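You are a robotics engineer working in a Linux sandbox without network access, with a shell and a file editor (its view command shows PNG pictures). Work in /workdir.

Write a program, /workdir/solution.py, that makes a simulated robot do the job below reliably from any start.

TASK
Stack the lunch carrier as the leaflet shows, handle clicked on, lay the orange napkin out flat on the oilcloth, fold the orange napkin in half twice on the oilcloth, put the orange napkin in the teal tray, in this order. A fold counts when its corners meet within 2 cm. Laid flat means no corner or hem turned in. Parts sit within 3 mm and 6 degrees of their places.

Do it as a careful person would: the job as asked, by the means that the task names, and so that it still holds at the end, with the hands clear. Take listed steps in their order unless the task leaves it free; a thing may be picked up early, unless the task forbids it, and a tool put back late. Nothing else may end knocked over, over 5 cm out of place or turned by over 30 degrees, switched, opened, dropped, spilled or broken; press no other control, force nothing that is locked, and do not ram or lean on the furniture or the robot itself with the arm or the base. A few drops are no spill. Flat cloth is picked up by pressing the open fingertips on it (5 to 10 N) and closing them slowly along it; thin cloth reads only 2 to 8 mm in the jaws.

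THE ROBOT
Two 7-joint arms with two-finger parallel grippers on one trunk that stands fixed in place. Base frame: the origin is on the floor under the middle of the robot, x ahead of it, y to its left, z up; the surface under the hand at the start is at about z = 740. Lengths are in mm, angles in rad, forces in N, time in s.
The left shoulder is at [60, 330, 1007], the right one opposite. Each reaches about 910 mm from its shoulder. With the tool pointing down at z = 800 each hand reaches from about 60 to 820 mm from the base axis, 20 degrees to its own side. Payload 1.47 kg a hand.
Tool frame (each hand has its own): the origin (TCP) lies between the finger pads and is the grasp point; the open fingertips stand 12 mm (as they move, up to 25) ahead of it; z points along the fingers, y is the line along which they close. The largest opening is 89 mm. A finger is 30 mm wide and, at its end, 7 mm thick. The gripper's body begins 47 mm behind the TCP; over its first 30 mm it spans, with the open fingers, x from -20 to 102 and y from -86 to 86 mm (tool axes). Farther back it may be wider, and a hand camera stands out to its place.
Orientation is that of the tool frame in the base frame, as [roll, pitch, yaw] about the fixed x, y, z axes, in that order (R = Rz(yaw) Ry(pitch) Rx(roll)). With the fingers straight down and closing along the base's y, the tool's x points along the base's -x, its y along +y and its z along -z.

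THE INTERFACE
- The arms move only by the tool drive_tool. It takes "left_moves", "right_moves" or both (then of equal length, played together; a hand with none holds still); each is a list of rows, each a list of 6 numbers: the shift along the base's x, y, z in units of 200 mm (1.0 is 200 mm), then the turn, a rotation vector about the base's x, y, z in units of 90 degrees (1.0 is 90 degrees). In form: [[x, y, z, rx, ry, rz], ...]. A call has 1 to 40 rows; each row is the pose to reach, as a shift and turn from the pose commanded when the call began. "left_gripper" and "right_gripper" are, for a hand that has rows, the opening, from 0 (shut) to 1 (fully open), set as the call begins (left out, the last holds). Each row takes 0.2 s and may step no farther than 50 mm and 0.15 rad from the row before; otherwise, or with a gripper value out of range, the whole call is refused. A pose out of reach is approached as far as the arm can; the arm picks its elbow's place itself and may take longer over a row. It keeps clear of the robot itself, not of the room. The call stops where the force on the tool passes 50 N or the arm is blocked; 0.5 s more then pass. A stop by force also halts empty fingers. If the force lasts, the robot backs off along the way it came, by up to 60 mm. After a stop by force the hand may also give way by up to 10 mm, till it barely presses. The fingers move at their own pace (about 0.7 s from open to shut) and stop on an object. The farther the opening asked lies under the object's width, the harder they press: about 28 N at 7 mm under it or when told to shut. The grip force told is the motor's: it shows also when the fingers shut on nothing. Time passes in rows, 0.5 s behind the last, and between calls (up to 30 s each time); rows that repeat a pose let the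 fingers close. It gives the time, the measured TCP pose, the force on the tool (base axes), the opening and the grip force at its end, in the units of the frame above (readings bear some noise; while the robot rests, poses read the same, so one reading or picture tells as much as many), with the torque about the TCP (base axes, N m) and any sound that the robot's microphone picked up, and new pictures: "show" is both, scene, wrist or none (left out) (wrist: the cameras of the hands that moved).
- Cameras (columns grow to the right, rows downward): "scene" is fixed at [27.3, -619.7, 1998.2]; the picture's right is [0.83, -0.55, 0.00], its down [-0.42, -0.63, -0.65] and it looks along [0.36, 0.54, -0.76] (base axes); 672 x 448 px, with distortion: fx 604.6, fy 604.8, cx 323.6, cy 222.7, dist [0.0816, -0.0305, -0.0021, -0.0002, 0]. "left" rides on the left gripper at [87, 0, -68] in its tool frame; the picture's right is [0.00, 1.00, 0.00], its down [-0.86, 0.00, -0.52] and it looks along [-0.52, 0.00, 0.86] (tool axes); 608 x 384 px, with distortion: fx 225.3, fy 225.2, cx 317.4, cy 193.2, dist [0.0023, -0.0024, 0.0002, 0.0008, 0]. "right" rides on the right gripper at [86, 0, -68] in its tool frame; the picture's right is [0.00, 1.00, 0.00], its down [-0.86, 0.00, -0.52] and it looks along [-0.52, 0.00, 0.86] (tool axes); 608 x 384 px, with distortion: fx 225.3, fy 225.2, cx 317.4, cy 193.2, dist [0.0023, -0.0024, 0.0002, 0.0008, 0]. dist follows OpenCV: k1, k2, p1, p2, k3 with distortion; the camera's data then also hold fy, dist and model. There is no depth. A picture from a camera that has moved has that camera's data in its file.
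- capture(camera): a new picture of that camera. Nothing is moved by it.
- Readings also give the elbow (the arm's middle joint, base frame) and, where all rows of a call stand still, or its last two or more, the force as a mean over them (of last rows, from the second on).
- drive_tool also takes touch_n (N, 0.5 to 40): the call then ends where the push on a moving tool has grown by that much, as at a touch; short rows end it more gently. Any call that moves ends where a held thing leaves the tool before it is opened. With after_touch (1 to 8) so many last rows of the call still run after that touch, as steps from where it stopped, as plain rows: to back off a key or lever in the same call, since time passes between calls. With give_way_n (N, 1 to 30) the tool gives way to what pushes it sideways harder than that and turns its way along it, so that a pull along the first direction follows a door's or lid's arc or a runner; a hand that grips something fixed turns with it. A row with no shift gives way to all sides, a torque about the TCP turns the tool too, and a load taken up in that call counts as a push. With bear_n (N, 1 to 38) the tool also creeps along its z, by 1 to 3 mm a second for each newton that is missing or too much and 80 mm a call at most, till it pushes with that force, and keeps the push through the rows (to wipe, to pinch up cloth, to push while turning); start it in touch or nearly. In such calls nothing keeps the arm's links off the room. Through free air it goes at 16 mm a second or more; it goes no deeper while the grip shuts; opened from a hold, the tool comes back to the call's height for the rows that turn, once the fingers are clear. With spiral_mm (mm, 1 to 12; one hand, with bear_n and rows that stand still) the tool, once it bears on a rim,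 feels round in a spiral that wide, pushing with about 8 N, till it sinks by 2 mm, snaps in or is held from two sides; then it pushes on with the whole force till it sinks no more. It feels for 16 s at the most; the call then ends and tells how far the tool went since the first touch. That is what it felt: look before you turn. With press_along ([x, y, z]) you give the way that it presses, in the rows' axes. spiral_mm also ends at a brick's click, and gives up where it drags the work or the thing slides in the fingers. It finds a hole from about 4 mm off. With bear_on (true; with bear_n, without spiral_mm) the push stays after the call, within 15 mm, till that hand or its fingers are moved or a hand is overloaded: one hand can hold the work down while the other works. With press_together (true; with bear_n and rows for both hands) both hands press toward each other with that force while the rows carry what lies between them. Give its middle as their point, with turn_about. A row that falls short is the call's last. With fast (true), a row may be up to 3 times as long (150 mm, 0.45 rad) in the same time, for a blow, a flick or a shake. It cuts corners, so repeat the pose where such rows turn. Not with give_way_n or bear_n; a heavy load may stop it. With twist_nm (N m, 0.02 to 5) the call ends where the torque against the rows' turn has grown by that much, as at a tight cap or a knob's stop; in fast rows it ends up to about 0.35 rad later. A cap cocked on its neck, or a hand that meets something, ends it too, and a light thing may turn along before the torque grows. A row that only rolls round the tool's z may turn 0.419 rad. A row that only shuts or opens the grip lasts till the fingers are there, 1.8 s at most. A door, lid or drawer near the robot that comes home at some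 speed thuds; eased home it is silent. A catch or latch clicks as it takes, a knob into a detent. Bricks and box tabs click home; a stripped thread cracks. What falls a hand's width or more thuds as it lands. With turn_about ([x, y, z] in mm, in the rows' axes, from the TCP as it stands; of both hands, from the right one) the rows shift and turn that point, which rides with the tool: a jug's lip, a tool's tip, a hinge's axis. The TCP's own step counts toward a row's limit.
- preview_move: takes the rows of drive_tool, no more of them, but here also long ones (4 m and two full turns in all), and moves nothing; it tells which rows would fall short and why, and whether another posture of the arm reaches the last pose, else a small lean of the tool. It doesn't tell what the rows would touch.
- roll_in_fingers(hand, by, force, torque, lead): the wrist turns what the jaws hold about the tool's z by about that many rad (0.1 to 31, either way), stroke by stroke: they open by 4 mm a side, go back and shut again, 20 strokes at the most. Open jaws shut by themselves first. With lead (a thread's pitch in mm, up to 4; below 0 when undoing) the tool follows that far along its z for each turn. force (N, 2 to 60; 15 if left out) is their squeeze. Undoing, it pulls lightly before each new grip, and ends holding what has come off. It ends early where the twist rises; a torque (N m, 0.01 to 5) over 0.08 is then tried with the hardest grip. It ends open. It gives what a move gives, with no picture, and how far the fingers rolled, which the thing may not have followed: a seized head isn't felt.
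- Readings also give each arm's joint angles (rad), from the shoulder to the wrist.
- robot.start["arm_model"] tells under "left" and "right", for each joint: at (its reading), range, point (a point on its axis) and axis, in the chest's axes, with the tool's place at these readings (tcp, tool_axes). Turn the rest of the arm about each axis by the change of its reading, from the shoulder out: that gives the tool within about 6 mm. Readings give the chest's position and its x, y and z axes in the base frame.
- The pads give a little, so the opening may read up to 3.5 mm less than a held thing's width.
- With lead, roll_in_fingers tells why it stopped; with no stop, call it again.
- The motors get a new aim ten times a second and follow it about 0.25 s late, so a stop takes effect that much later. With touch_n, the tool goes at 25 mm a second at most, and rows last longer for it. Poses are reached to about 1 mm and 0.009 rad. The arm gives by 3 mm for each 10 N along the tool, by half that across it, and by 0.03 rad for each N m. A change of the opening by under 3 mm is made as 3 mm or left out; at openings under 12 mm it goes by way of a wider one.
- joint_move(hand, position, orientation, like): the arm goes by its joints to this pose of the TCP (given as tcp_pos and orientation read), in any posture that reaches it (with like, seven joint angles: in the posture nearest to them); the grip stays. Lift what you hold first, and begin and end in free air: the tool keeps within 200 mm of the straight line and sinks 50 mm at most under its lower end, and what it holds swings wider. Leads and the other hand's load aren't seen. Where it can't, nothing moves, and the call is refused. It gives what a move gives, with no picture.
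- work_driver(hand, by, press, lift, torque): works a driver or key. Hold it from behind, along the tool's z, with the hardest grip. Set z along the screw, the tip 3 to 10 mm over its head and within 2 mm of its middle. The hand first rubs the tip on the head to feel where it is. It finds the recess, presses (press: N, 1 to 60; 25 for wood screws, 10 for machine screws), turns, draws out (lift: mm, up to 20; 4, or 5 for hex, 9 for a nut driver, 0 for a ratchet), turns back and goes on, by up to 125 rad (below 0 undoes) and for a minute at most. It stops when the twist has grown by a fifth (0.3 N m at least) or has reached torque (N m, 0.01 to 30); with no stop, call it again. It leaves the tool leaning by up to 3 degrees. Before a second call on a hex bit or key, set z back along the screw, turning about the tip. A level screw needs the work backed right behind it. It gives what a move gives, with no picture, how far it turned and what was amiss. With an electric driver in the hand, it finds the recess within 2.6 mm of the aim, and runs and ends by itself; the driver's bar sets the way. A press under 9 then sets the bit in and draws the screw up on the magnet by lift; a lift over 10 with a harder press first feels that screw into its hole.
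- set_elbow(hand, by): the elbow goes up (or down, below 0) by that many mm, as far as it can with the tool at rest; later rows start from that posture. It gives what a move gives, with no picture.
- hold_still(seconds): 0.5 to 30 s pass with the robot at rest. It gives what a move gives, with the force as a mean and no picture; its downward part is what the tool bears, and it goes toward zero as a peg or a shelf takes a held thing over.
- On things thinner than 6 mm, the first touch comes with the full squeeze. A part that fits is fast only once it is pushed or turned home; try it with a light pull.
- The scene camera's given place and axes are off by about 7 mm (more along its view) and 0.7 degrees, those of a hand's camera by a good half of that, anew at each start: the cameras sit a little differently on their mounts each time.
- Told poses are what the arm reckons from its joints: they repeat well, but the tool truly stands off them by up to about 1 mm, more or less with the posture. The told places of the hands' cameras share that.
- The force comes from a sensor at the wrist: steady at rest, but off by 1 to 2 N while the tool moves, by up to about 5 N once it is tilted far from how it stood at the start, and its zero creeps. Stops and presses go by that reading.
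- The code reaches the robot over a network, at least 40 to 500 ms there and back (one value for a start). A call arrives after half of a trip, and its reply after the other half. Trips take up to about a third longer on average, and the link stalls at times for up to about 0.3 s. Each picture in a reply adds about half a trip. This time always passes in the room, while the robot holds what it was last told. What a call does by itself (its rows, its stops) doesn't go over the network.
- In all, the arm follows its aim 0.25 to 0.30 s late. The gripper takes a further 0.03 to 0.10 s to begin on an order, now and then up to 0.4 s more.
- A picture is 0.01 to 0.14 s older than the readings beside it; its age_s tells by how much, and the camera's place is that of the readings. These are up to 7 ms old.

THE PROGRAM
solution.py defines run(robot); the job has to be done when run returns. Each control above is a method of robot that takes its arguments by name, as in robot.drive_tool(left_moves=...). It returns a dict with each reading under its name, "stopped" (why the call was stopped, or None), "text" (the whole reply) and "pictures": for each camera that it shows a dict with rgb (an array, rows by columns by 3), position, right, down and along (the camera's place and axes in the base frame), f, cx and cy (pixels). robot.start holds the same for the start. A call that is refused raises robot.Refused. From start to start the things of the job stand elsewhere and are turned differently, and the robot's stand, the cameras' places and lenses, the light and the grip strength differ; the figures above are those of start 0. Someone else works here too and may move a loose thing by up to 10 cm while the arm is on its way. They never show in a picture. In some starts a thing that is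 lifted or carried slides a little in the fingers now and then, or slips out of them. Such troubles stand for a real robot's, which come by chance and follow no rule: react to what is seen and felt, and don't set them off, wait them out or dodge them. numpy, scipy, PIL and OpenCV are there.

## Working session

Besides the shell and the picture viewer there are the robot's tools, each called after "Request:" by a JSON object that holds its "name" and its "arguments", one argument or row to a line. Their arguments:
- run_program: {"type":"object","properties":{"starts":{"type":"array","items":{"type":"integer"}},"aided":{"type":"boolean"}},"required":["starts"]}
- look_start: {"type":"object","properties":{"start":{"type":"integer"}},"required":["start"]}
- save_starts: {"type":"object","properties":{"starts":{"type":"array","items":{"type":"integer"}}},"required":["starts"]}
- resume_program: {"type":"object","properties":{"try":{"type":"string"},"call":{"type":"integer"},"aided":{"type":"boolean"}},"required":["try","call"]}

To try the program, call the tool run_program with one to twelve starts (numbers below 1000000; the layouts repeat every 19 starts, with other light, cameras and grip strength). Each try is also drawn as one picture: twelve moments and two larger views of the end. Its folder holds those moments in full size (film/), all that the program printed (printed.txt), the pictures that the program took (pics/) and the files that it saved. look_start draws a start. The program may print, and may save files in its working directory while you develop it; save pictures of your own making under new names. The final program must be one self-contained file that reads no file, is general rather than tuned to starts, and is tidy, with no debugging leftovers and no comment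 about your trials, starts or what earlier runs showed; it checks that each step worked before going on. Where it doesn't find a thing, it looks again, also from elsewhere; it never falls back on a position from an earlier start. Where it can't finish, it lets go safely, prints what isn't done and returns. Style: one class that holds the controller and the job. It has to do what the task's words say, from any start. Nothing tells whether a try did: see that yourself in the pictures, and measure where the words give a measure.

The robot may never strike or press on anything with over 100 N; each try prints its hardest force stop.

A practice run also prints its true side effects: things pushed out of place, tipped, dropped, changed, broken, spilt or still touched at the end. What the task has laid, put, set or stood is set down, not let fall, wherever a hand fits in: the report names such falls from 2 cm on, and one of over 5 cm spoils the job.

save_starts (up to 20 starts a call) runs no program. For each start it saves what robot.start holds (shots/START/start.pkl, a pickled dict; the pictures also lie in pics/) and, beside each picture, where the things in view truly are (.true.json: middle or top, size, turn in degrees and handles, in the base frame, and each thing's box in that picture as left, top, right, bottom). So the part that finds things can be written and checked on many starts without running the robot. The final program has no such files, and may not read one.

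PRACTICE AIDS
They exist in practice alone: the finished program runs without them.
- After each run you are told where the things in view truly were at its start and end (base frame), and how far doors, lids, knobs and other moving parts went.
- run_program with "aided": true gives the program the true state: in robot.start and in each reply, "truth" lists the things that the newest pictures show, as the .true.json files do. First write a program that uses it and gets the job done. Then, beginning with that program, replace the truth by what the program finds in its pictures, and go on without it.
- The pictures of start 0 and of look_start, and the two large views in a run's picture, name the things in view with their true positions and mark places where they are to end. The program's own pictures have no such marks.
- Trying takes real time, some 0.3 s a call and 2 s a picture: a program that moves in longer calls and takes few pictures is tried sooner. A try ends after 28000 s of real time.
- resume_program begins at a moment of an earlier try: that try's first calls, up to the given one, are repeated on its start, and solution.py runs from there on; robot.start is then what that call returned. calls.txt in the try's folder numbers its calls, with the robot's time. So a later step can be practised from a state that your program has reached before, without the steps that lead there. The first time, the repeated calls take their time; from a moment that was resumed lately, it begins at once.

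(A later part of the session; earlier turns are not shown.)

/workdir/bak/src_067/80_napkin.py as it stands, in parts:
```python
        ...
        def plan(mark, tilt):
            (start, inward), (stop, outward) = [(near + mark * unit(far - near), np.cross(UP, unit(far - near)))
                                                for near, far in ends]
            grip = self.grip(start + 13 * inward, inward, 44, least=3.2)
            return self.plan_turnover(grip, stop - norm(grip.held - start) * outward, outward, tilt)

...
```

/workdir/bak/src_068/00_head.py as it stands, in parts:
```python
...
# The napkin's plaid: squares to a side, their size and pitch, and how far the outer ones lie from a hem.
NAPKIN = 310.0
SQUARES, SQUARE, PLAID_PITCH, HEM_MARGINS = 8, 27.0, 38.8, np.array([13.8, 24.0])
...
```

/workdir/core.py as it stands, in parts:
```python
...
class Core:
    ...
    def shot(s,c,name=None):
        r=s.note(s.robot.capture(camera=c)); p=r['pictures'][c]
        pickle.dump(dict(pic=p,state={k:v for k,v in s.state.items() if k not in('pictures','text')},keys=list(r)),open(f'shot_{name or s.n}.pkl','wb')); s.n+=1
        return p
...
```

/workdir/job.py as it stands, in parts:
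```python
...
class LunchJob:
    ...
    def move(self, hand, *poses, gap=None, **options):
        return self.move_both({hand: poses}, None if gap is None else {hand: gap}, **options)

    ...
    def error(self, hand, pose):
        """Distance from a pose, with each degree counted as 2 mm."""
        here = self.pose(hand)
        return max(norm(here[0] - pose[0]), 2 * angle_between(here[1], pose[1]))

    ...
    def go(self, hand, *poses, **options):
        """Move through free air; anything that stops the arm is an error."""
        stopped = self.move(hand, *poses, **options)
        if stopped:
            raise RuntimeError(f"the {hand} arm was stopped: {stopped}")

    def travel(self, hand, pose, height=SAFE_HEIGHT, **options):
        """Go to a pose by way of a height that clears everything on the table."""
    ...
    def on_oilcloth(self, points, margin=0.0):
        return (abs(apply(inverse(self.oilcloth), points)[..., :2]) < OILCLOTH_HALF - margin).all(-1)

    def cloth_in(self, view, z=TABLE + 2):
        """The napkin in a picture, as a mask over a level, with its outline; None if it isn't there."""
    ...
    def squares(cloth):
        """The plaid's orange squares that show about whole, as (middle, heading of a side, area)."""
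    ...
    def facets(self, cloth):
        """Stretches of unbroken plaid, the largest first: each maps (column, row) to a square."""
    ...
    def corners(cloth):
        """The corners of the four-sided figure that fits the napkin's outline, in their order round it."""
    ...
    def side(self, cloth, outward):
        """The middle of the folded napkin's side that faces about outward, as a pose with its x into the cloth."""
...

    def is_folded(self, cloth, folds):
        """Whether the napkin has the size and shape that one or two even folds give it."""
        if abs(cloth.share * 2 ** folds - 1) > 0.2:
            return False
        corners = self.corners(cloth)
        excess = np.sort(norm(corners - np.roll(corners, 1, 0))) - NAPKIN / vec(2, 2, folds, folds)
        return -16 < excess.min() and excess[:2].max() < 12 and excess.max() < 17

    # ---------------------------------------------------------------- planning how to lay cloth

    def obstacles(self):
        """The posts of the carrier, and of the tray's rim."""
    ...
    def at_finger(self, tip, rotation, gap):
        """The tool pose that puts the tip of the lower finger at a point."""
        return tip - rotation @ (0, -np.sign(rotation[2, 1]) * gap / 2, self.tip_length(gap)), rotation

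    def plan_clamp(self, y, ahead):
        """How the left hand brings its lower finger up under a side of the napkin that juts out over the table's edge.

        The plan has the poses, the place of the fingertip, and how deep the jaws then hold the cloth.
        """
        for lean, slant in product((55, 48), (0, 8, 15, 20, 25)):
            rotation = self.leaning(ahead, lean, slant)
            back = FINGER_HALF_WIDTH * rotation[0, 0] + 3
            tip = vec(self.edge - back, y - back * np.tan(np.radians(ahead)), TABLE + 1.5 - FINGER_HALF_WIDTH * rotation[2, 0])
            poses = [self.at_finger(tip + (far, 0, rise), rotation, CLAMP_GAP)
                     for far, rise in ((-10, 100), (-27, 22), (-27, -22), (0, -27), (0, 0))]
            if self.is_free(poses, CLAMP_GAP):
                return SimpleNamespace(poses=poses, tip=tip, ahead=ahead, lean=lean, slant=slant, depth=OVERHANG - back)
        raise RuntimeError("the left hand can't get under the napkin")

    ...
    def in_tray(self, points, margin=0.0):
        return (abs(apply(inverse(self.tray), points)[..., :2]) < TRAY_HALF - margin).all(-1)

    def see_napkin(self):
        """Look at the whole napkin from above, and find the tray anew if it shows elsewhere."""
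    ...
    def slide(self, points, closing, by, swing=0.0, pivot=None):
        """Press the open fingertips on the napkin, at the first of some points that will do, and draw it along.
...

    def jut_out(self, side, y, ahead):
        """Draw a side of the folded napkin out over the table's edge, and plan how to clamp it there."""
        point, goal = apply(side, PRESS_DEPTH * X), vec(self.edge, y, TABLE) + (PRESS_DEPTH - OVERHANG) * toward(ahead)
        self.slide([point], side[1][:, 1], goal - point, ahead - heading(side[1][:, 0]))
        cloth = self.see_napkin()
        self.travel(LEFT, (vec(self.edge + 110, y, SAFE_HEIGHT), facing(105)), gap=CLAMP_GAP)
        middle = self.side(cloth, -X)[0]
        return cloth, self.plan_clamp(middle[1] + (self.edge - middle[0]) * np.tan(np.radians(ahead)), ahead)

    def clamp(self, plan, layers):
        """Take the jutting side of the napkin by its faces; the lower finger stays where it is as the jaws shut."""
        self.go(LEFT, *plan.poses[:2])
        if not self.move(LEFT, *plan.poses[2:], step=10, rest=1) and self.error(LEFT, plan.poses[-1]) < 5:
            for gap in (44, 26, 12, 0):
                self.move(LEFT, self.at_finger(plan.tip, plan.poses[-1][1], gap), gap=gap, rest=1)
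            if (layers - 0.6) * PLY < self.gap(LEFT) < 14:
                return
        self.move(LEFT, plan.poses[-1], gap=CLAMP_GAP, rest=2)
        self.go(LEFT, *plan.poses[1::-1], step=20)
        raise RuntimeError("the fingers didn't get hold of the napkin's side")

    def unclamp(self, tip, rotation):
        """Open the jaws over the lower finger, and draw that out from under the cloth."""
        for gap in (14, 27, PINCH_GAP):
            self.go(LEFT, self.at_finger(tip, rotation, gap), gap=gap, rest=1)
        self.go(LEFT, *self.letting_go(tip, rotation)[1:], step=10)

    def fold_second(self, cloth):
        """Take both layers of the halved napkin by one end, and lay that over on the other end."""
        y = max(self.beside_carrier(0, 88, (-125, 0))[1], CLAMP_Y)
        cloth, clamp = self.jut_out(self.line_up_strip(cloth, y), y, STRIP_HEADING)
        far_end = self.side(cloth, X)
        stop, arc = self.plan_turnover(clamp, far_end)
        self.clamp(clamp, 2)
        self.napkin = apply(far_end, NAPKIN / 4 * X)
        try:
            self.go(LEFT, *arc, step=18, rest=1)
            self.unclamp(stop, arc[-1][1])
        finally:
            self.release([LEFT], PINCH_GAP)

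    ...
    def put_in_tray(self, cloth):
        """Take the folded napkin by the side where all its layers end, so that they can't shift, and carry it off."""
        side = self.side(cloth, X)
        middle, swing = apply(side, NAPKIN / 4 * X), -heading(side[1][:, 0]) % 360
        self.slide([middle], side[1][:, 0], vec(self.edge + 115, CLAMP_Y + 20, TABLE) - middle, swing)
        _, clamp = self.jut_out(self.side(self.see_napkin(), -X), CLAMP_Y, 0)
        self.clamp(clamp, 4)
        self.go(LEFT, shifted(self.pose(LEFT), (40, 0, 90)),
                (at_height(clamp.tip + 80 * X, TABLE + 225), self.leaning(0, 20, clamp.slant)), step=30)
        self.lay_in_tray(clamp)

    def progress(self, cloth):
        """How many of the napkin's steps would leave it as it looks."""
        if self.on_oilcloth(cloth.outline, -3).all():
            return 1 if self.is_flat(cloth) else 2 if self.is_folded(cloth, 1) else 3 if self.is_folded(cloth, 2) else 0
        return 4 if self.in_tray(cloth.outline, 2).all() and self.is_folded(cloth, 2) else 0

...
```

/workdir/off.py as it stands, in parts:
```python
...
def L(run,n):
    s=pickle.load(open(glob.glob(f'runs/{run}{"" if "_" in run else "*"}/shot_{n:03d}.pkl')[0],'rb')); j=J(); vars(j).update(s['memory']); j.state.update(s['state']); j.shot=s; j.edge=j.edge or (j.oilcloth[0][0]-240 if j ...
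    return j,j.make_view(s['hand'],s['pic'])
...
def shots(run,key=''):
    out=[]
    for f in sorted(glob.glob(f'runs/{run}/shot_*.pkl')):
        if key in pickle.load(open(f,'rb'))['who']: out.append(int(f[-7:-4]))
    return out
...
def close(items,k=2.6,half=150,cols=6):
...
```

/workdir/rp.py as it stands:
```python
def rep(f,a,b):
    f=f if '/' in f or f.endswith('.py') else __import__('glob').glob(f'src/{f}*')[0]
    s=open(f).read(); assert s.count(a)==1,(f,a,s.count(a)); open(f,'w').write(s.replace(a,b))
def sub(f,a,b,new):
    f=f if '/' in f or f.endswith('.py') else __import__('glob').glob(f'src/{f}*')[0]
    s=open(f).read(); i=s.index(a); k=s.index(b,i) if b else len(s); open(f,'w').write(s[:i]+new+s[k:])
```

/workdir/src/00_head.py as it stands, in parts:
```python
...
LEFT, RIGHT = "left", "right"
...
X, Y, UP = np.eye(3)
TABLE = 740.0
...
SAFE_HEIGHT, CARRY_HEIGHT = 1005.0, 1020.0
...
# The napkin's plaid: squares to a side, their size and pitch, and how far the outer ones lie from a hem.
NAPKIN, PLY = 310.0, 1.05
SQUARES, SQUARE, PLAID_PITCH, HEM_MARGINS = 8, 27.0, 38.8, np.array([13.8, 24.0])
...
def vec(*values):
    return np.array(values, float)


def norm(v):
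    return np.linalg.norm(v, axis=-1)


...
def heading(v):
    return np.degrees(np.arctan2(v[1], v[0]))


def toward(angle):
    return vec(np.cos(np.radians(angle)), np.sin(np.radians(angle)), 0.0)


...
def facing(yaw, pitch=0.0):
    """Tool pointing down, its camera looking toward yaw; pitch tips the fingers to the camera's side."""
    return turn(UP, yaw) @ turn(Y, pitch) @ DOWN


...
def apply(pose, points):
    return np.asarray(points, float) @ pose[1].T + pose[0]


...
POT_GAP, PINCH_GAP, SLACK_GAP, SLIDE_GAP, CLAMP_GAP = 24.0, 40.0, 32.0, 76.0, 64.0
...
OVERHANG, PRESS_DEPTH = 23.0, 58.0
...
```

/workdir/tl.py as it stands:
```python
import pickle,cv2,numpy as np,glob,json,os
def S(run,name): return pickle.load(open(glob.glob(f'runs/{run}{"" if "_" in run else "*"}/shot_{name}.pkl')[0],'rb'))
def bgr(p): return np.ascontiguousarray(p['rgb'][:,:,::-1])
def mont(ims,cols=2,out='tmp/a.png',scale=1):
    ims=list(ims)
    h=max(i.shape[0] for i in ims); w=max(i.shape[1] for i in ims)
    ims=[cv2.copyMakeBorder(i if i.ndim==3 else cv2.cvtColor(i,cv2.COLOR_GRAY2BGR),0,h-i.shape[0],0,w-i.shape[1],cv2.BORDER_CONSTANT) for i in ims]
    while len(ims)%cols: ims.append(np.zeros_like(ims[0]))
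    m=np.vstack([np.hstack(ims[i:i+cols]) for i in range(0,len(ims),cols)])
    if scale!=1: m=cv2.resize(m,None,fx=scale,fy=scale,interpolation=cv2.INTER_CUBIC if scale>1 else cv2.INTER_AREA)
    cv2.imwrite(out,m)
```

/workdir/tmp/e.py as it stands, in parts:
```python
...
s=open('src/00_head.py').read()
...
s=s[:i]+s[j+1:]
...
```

Request:
{"name": "resume_program", "arguments": {
  "try": "067_start59",
  "call": 354,
  "aided": true
}}

```text
start 59: the program ran to its end; ended at 732 s after 100 calls; force stops 0; side effects: none; picture: runs/075_start59/film.png
truly, at the start (base frame, mm): lunch carrier middle [544.0, 35.0, 835.0], turned -94.0 degrees; red lunch pot middle [380.0, 101.0, 767.0], turned -84.0 degrees; yellow lunch pot middle [699.0, 38.0, 767.0], turned -87.0 degrees; carrier lid middle [480.0, -123.0, 754.0], turned -91.0 degrees; lunch spoon middle [637.0, -163.0, 746.0], turned 90.0 degrees; carrier handle middle [698.0, -118.0, 755.0], turned 1.0 degrees; orange napkin middle [401.0, 645.0, 765.0], its own corners [[435.0, 631.0, 740.0], [373.0, 534.0, 741.0], [441.0, 580.0, 765.0], [362.0, 763.0, 744.0]], 18% lying open; oilcloth top [540.0, 320.0, 740.0], turned -90.0 degrees; lunch tray top [690.0, 640.0, 744.0], turned -90.0 degrees; white stave middle [568.0, -423.0, 814.0], turned -90.0 degrees; blue stave middle [568.0, -345.0, 814.0], turned -90.0 degrees; red stave middle [614.0, -423.0, 814.0], turned -90.0 degrees; white stave middle [614.0, -345.0, 814.0], turned -90.0 degrees; red stave middle [568.0, -267.0, 814.0], turned -90.0 degrees; tension hoop middle [444.0, -333.0, 748.0], turned -60.0 degrees; blue stave middle [660.0, -423.0, 814.0], turned -90.0 degrees
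truly, at the end (base frame, mm): lunch carrier middle [545.0, 35.0, 835.0], turned -92.0 degrees; red lunch pot middle [561.0, 36.0, 815.0], turned -92.0 degrees; yellow lunch pot middle [562.0, 36.0, 863.0], turned -92.0 degrees; carrier lid middle [562.0, 37.0, 898.0], turned 18.0 degrees; lunch spoon middle [482.0, 38.0, 819.0], turned -92.0 degrees; carrier handle middle [562.0, 35.0, 932.0], turned 88.0 degrees; orange napkin middle [354.0, 155.0, 743.0], its own corners [[280.0, 85.0, 743.0], [278.0, 81.0, 744.0], [282.0, 84.0, 751.0], [282.0, 84.0, 738.0]], 24% lying open; oilcloth top [540.0, 320.0, 740.0], turned -90.0 degrees; lunch tray top [690.0, 640.0, 744.0], turned -90.0 degrees; white stave middle [568.0, -423.0, 814.0], turned -90.0 degrees; blue stave middle [568.0, -345.0, 814.0], turned -90.0 degrees; red stave middle [614.0, -423.0, 814.0], turned -90.0 degrees; tension hoop middle [444.0, -333.0, 748.0], turned -60.0 degrees; drum base middle [544.0, -595.0, 840.0], turned -90.0 degrees; white stave middle [614.0, -345.0, 814.0], turned -90.0 degrees; blue stave middle [660.0, -423.0, 814.0], turned -90.0 degrees
slid [-21.1 -39.3   0. ] -26 [[149,484,9],[4,211,5],[6,207,1],[149,484,1]] d [6, 8, 309, 309, 311, 311] 749.0 0.51 79.9
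slid [4. 0. 0.] -54 [[341,338,9],[35,286,5],[34,281,1],[342,338,1]] d [6, 8, 310, 311, 312, 313] 749.0 0.51 80.5
slid [-70.8  -8.2   0. ] -4 [[278,320,9],[-21,283,-18],[-17,279,-24],[279,320,1]] d [8, 8, 299, 299, 302, 302] 749.0 0.5 79.9
clamped 16 55 8 [291.6 206.8 742.6] [[283,113,6],[-22,70,-11],[-23,66,-15],[284,113,-2]] d [5, 8, 308, 309, 310, 310] 755.0 0.5 2.7
FOLD [[40,-1,7],[42,2,9],[38,-4,14],[38,0,1]] d [4, 6, 7, 8, 9, 13] 756.0 0.26 44.0
3
slid [-102.6  -55.2    0. ] 171 [[39,108,6],[37,104,7],[42,109,14],[40,107,1]] d [4, 5, 7, 8, 9, 13] 756.0 0.26 79.9
slid [-59.2 -21.4   0. ] 1 [[-17,86,4],[-19,82,5],[-15,86,11],[-15,85,-2]] d [4, 6, 7, 8, 8, 13] 756.0 0.26 80.5
Trouble the fingers didn't get hold of the napkin's side
TRAY [[-410,-556,3],[-412,-560,4],[-408,-557,11],[-408,-557,-2]] d [4, 5, 7, 8, 8, 13] 756.0 0.24 64.0 [690.0, 640.0, 744.0]
0
```

```bash
cd /workdir && W=200 ./lg 075_start59 705 740 | grep clamp;  W=200 ./lg 074_start59 700 740 | grep clamp
```

```text
[716] clamp/clamp l 11 [267.9 158.9 800.3] F [-0.1 0.3 0.3] gap 64.5
[719] clamp/clamp l 12 [295.4 159.3 778.4] F [0. 0.1 0.2] gap 64.5
[720] clamp/clamp l 2 [286.7 158.7 773. ] F [0. 0.2 -0.1] gap 44.3
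[721] clamp/clamp l 2 [280.7 158. 765.7] F [0.1 0.1 -0.2] gap 26.5
[722] clamp/clamp l 2 [276.6 157.8 760.4] F [-0.1 0.1 -0.3] gap 12.4
[723] clamp/clamp l 2 [274.3 156.9 757.4] F [1.1 0.9 8.9] gap 3.5
[724] clamp/clamp l 3 [295. 159.2 779. ] F [0.1 0.2 -0.5] gap 64.0
[726] clamp/clamp l 6 [284.9 159.3 878.4] F [-0.2 0.4 -0.4] gap 64.0
[717] clamp/clamp l 11 [268.5 158.2 800.1] F [0.1 0.1 0.3] gap 64.5
[720] clamp/clamp l 12 [295.3 158.4 778.6] F [-0.1 0.1 -0.2] gap 64.5
[721] clamp/clamp l 2 [286.8 158.1 772.2] F [0. 0. -0.1] gap 44.3
[722] clamp/clamp l 2 [281. 157.5 765.8] F [0. 0. -0.1] gap 26.5
[723] clamp/clamp l 2 [276.6 158. 760. ] F [0. 0.3 -0.1] gap 12.4
[724] clamp/clamp l 2 [275.1 157.1 757.8] F [2.2 1.3 9.1] gap 4.1
[724] LOOK 008 left <lambda>/put_in_tray/clamp
[740] lay_in_tray/unclamp l 2 [629.3 638.1 782.4] F [-0.4 0.7 -0.1] gap 14.3
```

```bash
cd /workdir && cat > t24.py <<'EOF'
from off import *
rows=pickle.load(open('tmp/halves.pkl','rb')); last=None
for r,n in rows:
    j,v=L(r,n); t={t['name']:t for t in j.shot['truth']}['orange napkin']; c=np.array(t['own_corners'])
    if last is not None and abs(c-last).max()<4: continue
    last=c
    cl=j.cloth_in(v)
    if not cl or not cl.whole: continue
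    q=j.corners(cl); s=norm(q-np.roll(q,1,0)); 
    ax=np.linalg.svd(cl.outline-cl.outline.mean(0),full_matrices=False)[2]
    pairs=sorted(combinations(range(4),2),key=lambda p:norm(c[p[0]]-c[p[1]]))[:2]
    e=[np.abs((c[a]-c[b])@np.array([ax[0],ax[1],UP]).T).round().astype(int).tolist() for a,b in pairs]
    d=[int(norm(c[a]-c[b])) for a,b in pairs]
    # nearest quad corner to each pair
    off=[round(float(max(norm(q[:,:2]-c[k][:2]).min() for k in p))) for p in pairs]
    mask=cv2.fillConvexPoly(np.zeros(cl.mask.shape,np.uint8),np.round((q-cl.spots[0,0])[:,1::-1]/2*16).astype(np.int32),1,shift=4)>0
    dist=[cv2.pointPolygonTest(q[:,:2].astype(np.float32),tuple(map(float,p[:2])),True) for p in cl.outline]
    print(r[:3],r[9:],n,'d',d,e,'sides',np.sort(s).round().astype(int),'share %.3f'%cl.share,'out/in %.0f %.0f'%(-min(dist),max(dist)),'sq',len(j.squares(cl)),[len(f) for f in j.facets(cl)][:2],j.is_folded(cl,1))
EOF
python t24.py
```

```text
048 38 55 d [5, 10] [[2, 5, 2], [9, 5, 2]] sides [156 158 309 316] share 0.520 out/in 5 5 sq 32 [32] True
048 39 60 d [1, 1] [[0, 1, 1], [1, 1, 0]] sides [155 156 310 314] share 0.514 out/in 4 6 sq 32 [32] True
048 40 51 d [7, 7] [[1, 0, 7], [6, 0, 4]] sides [155 155 307 317] share 0.509 out/in 6 7 sq 32 [32] True
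048 41 45 d [3, 6] [[2, 3, 1], [4, 4, 2]] sides [153 156 308 315] share 0.513 out/in 7 6 sq 32 [32] True
048 43 50 d [4, 13] [[4, 1, 1], [11, 5, 5]] sides [154 154 311 314] share 0.512 out/in 6 4 sq 32 [32] True
048 43 62 d [6, 12] [[6, 3, 1], [5, 6, 10]] sides [147 160 307 317] share 0.505 out/in 7 6 sq 32 [32] True
048 44 50 d [4, 9] [[3, 2, 3], [1, 9, 2]] sides [154 158 309 313] share 0.514 out/in 5 4 sq 32 [32] True
048 44 66 d [3, 14] [[2, 3, 0], [9, 2, 11]] sides [150 155 310 314] share 0.505 out/in 4 5 sq 32 [31, 1] True
048 46 44 d [6, 10] [[6, 2, 1], [7, 7, 3]] sides [151 157 311 320] share 0.505 out/in 3 17 sq 31 [31] True
048 46 50 d [6, 13] [[6, 1, 1], [9, 10, 3]] sides [153 158 313 319] share 0.514 out/in 3 12 sq 32 [32] True
048 46 70 d [8, 12] [[7, 5, 0], [3, 4, 11]] sides [154 154 307 316] share 0.511 out/in 4 4 sq 32 [32] True
048 47 44 d [3, 4] [[2, 3, 1], [3, 3, 1]] sides [153 155 310 311] share 0.506 out/in 4 6 sq 32 [32] True
048 48 52 d [2, 9] [[0, 0, 2], [4, 9, 0]] sides [153 155 307 318] share 0.507 out/in 5 4 sq 32 [32] True
048 49 57 d [4, 8] [[4, 1, 0], [5, 4, 5]] sides [153 156 307 318] share 0.509 out/in 5 7 sq 32 [32] True
049 41 0 d [3, 6] [[2, 3, 1], [4, 4, 2]] sides [153 156 308 315] share 0.512 out/in 7 6 sq 32 [32] True
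067 51 67 d [4, 9] [[4, 2, 0], [8, 2, 5]] sides [154 154 310 318] share 0.512 out/in 5 5 sq 32 [32] True
067 51 68 d [5, 10] [[4, 4, 1], [9, 2, 4]] sides [150 155 308 309] share 0.495 out/in 3 8 sq 32 [32] True
067 51 69 d [4, 10] [[3, 3, 2], [9, 2, 5]] sides [150 155 306 309] share 0.493 out/in 6 9 sq 32 [32] True
067 53 53 d [5, 7] [[2, 5, 2], [3, 2, 6]] sides [151 155 310 315] share 0.508 out/in 5 4 sq 32 [32] True
067 53 54 d [7, 7] [[4, 5, 2], [4, 1, 6]] sides [152 154 305 307] share 0.495 out/in 7 12 sq 32 [32] True
067 54 55 d [9, 10] [[9, 0, 1], [0, 4, 10]] sides [152 157 303 311] share 0.501 out/in 5 6 sq 31 [31] True
067 54 74 d [2, 23] [[1, 1, 2], [13, 19, 3]] sides [153 157 313 315] share 0.505 out/in 5 11 sq 32 [32] True
067 54 75 d [3, 25] [[1, 2, 2], [6, 25, 2]] sides [152 157 301 315] share 0.497 out/in 4 8 sq 32 [32] True
067 56 60 d [4, 7] [[4, 1, 1], [6, 5, 0]] sides [154 155 305 319] share 0.510 out/in 3 5 sq 32 [32] True
067 56 61 d [5, 8] [[5, 0, 1], [7, 5, 0]] sides [154 154 307 310] share 0.502 out/in 6 7 sq 32 [32] True
067 57 58 d [4, 6] [[4, 2, 0], [6, 4, 1]] sides [154 155 308 318] share 0.515 out/in 7 6 sq 32 [32] True
067 57 77 d [2, 6] [[2, 1, 0], [6, 0, 2]] sides [155 158 312 312] share 0.516 out/in 4 5 sq 32 [32] True
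067 58 49 d [10, 12] [[8, 7, 0], [3, 1, 12]] sides [152 157 303 324] share 0.511 out/in 4 5 sq 32 [32] True
067 58 50 d [6, 10] [[4, 5, 1], [8, 7, 0]] sides [152 157 295 317] share 0.494 out/in 11 9 sq 32 [32] True
067 58 76 d [6, 9] [[6, 1, 0], [6, 4, 6]] sides [154 156 309 320] share 0.517 out/in 5 5 sq 32 [32] True
067 58 77 d [6, 14] [[6, 1, 0], [6, 8, 10]] sides [153 157 311 312] share 0.510 out/in 4 6 sq 32 [32] True
067 58 78 d [6, 10] [[6, 1, 0], [7, 4, 7]] sides [154 156 308 311] share 0.506 out/in 7 6 sq 32 [32] True
067 58 79 d [6, 20] [[6, 1, 0], [3, 12, 16]] sides [154 157 301 314] share 0.503 out/in 8 7 sq 32 [32] True
067 58 82 d [2, 9] [[2, 1, 1], [4, 1, 9]] sides [152 156 311 318] share 0.510 out/in 3 4 sq 32 [32] True
067 59 53 d [6, 8] [[2, 4, 4], [1, 1, 8]] sides [153 155 306 317] share 0.508 out/in 4 5 sq 32 [32] True
067 59 68 d [7, 10] [[3, 1, 7], [10, 3, 1]] sides [157 158 306 316] share 0.517 out/in 5 7 sq 32 [32] True
067 59 69 d [5, 9] [[2, 2, 5], [9, 3, 1]] sides [153 155 304 312] share 0.501 out/in 6 7 sq 32 [32] True
067 59 70 d [8, 9] [[2, 4, 7], [9, 3, 1]] sides [151 158 302 309] share 0.495 out/in 5 10 sq 32 [32] True
067 64 56 d [7, 17] [[4, 6, 0], [15, 10, 0]] sides [144 154 313 314] share 0.490 out/in 4 7 sq 32 [32] True
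067 64 77 d [7, 10] [[7, 1, 2], [6, 5, 7]] sides [154 155 314 315] share 0.514 out/in 4 4 sq 32 [32] True
067 64 78 d [9, 12] [[5, 6, 6], [7, 9, 2]] sides [153 156 309 310] share 0.503 out/in 4 6 sq 32 [32] True
067 65 45 d [4, 4] [[4, 1, 0], [4, 2, 0]] sides [155 157 313 313] share 0.517 out/in 5 3 sq 32 [32] True
```

```bash
cd /workdir && python -c "
from off import *
close([('048_start43',50),('048_start44',66),('048_start46',50),('067_start54',74),('067_start64',56),('067_start58',49)],k=3.3,half=175,cols=3)
"
```

```text
(no output)
```

View /workdir/tmp/a.png

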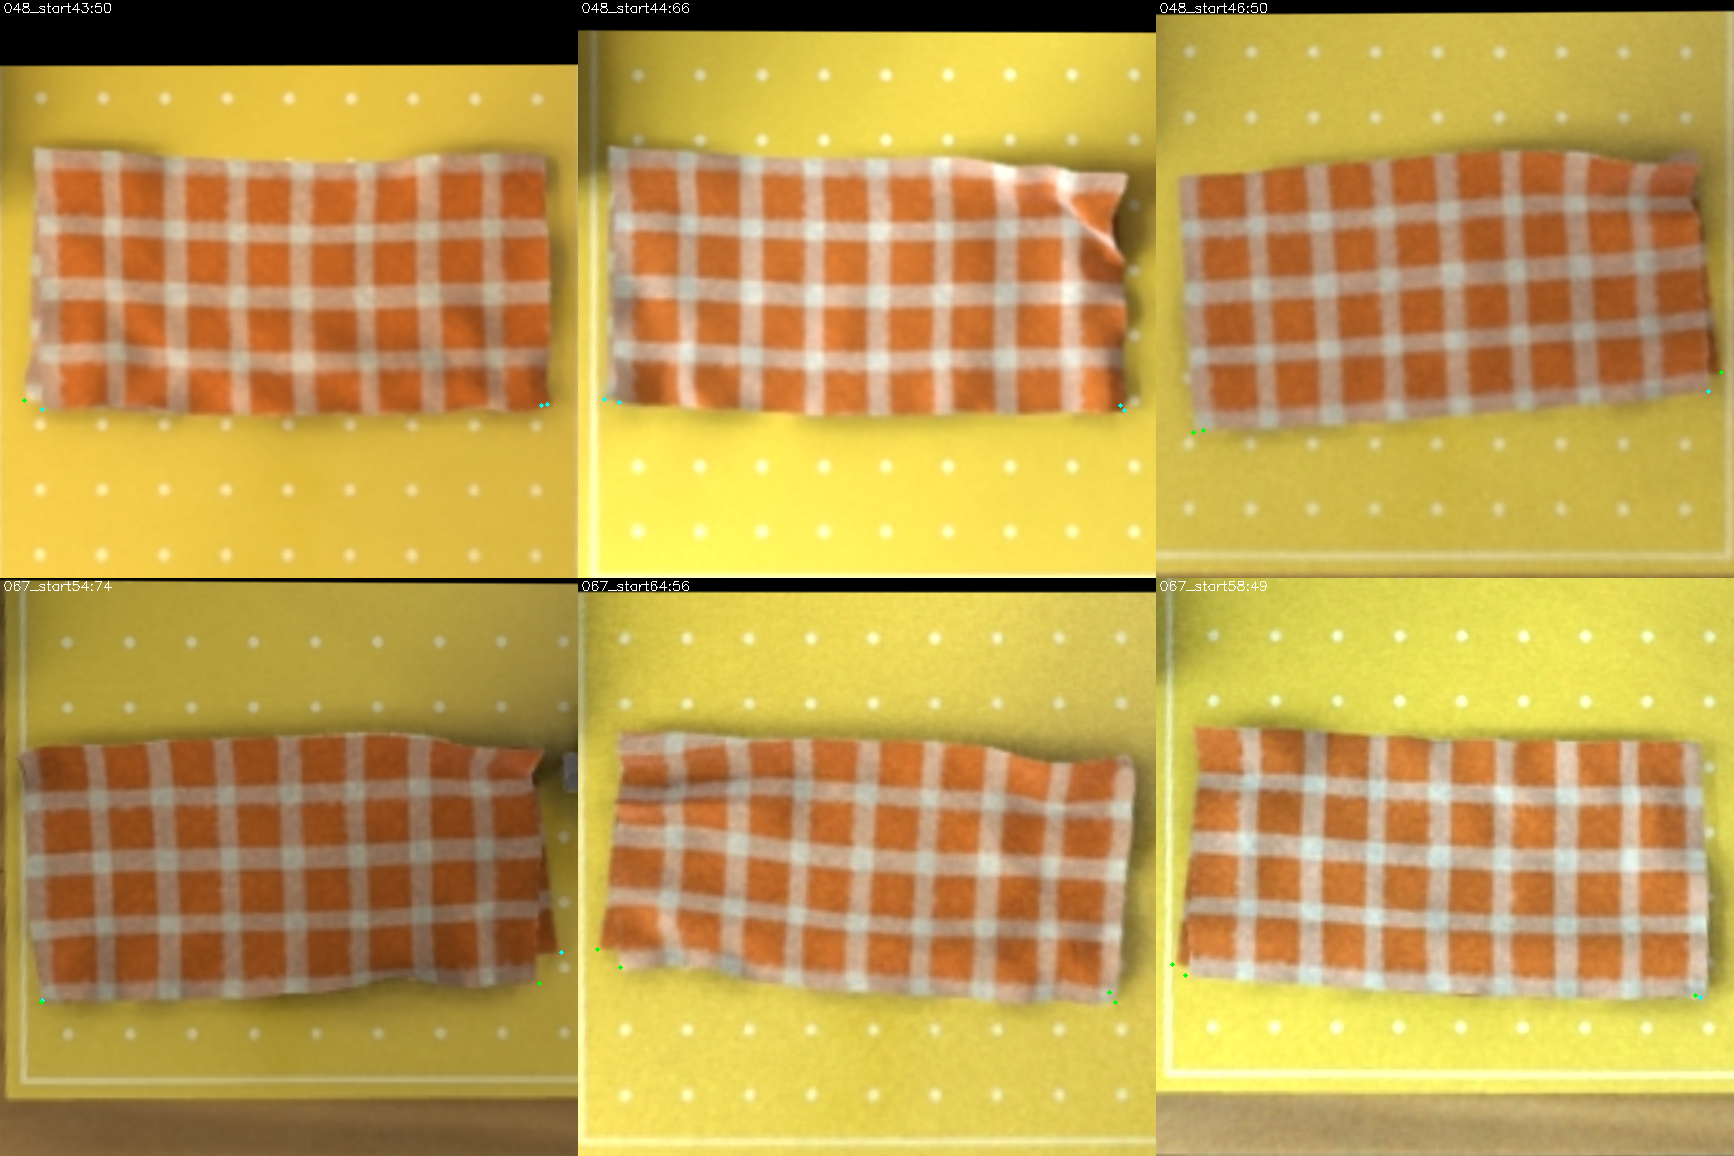

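```bash
cd /workdir && python - <<'EOF'
from rp import *
sub('60','    def is_folded',None,'''    def is_folded(self, cloth, folds):
        """Whether the napkin has the size, the straight sides and the unbroken plaid that one or two even folds give it."""
        if abs(cloth.share * 2 ** folds - 1) > 0.15:
            return False
        corners = self.corners(cloth)
        excess = np.sort(norm(corners - np.roll(corners, 1, 0))) - NAPKIN / vec(2, 2, folds, folds)
        dent = max(cv2.pointPolygonTest(corners[:, :2].astype(np.float32), (x, y), True) for x, y, _ in cloth.outline)
        squares = max(map(len, self.facets(cloth)), default=0)
        return (-9 < excess.min() and excess[:2 * folds].max() < 11 and excess.max() < 17 and dent < 10
                and squares >= SQUARES ** 2 / 2 ** folds - 1)
''')
rep('70','TABLE + 1.5 - FINGER','TABLE + 3 - FINGER')
sub('80','    def jut_out','    def unclamp','''    def jut_out(self, side, y, ahead):
        """Draw a side of the folded napkin out over the table's edge, so that the napkin lies toward a heading."""
        point, goal = apply(side, PRESS_DEPTH * X), vec(self.edge, y, TABLE) + (PRESS_DEPTH - OVERHANG) * toward(ahead)
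        self.slide([point], side[1][:, 1], goal - point, ahead - heading(side[1][:, 0]))
        cloth = self.see_napkin()
        middle = self.side(cloth, -X)[0]
        self.travel(LEFT, (vec(self.edge + 110, y, SAFE_HEIGHT), facing(105)), gap=CLAMP_GAP)
        return cloth, self.plan_clamp(middle[1] + (self.edge - middle[0]) * np.tan(np.radians(ahead)), ahead)

    def clamp(self, plan, least):
        """Take the jutting side of the napkin by its faces; with all layers in them, the jaws read a least gap.

        The lower finger stays where it is as the jaws shut.
        """
        self.go(LEFT, plan.poses[0])
        for _ in range(2):
            if not self.move(LEFT, *plan.poses[1:], step=12, rest=1) and self.error(LEFT, plan.poses[-1]) < 5:
                for gap in (44, 26, 12, 0):
                    self.move(LEFT, self.at_finger(plan.tip, plan.poses[-1][1], gap), gap=gap, rest=1)
                if least < self.gap(LEFT) < 14:
                    return
            self.move(LEFT, plan.poses[-1], gap=CLAMP_GAP, rest=2)
        self.go(LEFT, *plan.poses[1::-1], step=20)
        raise RuntimeError("the fingers didn't get hold of all the napkin's layers")

''')
rep('80','self.clamp(clamp, 2)','self.clamp(clamp, 1.7)')
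rep('80','self.clamp(clamp, 4)','self.clamp(clamp, 2.95)')
rep('00','NAPKIN, PLY = 310.0, 1.05','NAPKIN = 310.0')
EOF
cat > t25.py <<'EOF'
from off import *
import sys
def feats(j,cl):
    q=j.corners(cl); s=np.sort(norm(q-np.roll(q,1,0)))
    dent=max(cv2.pointPolygonTest(q[:,:2].astype(np.float32),(x,y),True) for x,y,_ in cl.outline)
    return f"sides {s.round().astype(int)} share {cl.share:.3f} dent {dent:.0f} sq {max(map(len,j.facets(cl)),default=0)} -> {j.progress(cl)}"
if __name__=='__main__':
  for pat in sys.argv[1:]:
   for d in sorted(glob.glob(f'runs/{pat}*')):
    r=d[5:]
    for n in shots(r,'see_napkin'):
        j,v=L(r,n); t={t['name']:t for t in j.shot.get('truth') or []}.get('orange napkin')
        cl=j.cloth_in(v)
        if not t or not cl or not 0.2<cl.share<0.32: continue
        c=np.array(t['own_corners']); dd=max(norm(a-b) for a,b in combinations(c,2)); d2=max(norm((a-b)[:2]) for a,b in combinations(c,2))
        if dd<170 and (j.on_oilcloth(cl.outline,-3).all() or j.in_tray(cl.outline,2).all()): print(r[:3],r[9:],n,'d %.0f/%.0f'%(dd,d2),'tray' if j.in_tray(cl.outline,2).all() else '',feats(j,cl))
EOF
python t25.py 067 068 072 073 074 075 2>&1 | grep -v "sq [0-9] \|sq 1[01] "
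```

```text
067 53 55 d 11/8  sides [153 156 157 161] share 0.262 dent 3 sq 16 -> 3
067 53 58 d 27/27 tray sides [157 161 165 170] share 0.280 dent 11 sq 13 -> 0
067 54 76 d 32/22  sides [156 157 158 158] share 0.263 dent 4 sq 16 -> 3
067 54 80 d 84/84 tray sides [148 152 156 162] share 0.253 dent 9 sq 16 -> 4
067 56 63 d 20/20  sides [154 154 159 164] share 0.264 dent 5 sq 14 -> 0
067 58 51 d 41/35  sides [153 153 157 162] share 0.261 dent 5 sq 15 -> 3
067 59 54 d 20/10  sides [152 155 156 160] share 0.259 dent 2 sq 16 -> 3
067 59 60 d 151/151  sides [159 164 175 178] share 0.244 dent 50 sq 12 -> 0
067 59 71 d 101/101  sides [141 153 160 171] share 0.256 dent 5 sq 13 -> 0
067 65 46 d 8/5  sides [153 157 157 159] share 0.261 dent 3 sq 16 -> 3
067 65 49 d 13/11 tray sides [157 158 161 162] share 0.271 dent 3 sq 16 -> 4
068 59 4 d 22/15  sides [150 156 159 161] share 0.259 dent 5 sq 16 -> 3
068 59 8 d 121/121 tray sides [145 151 161 190] share 0.259 dent 29 sq 15 -> 0
073 59 10 d 54/54 tray sides [143 163 168 186] share 0.273 dent 31 sq 18 -> 0
074 59 5 d 16/15  sides [152 158 158 159] share 0.262 dent 2 sq 16 -> 3
074 59 10 d 15/12 tray sides [153 158 162 163] share 0.269 dent 2 sq 16 -> 4
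075 59 5 d 14/7  sides [154 157 158 158] share 0.261 dent 3 sq 16 -> 3
```

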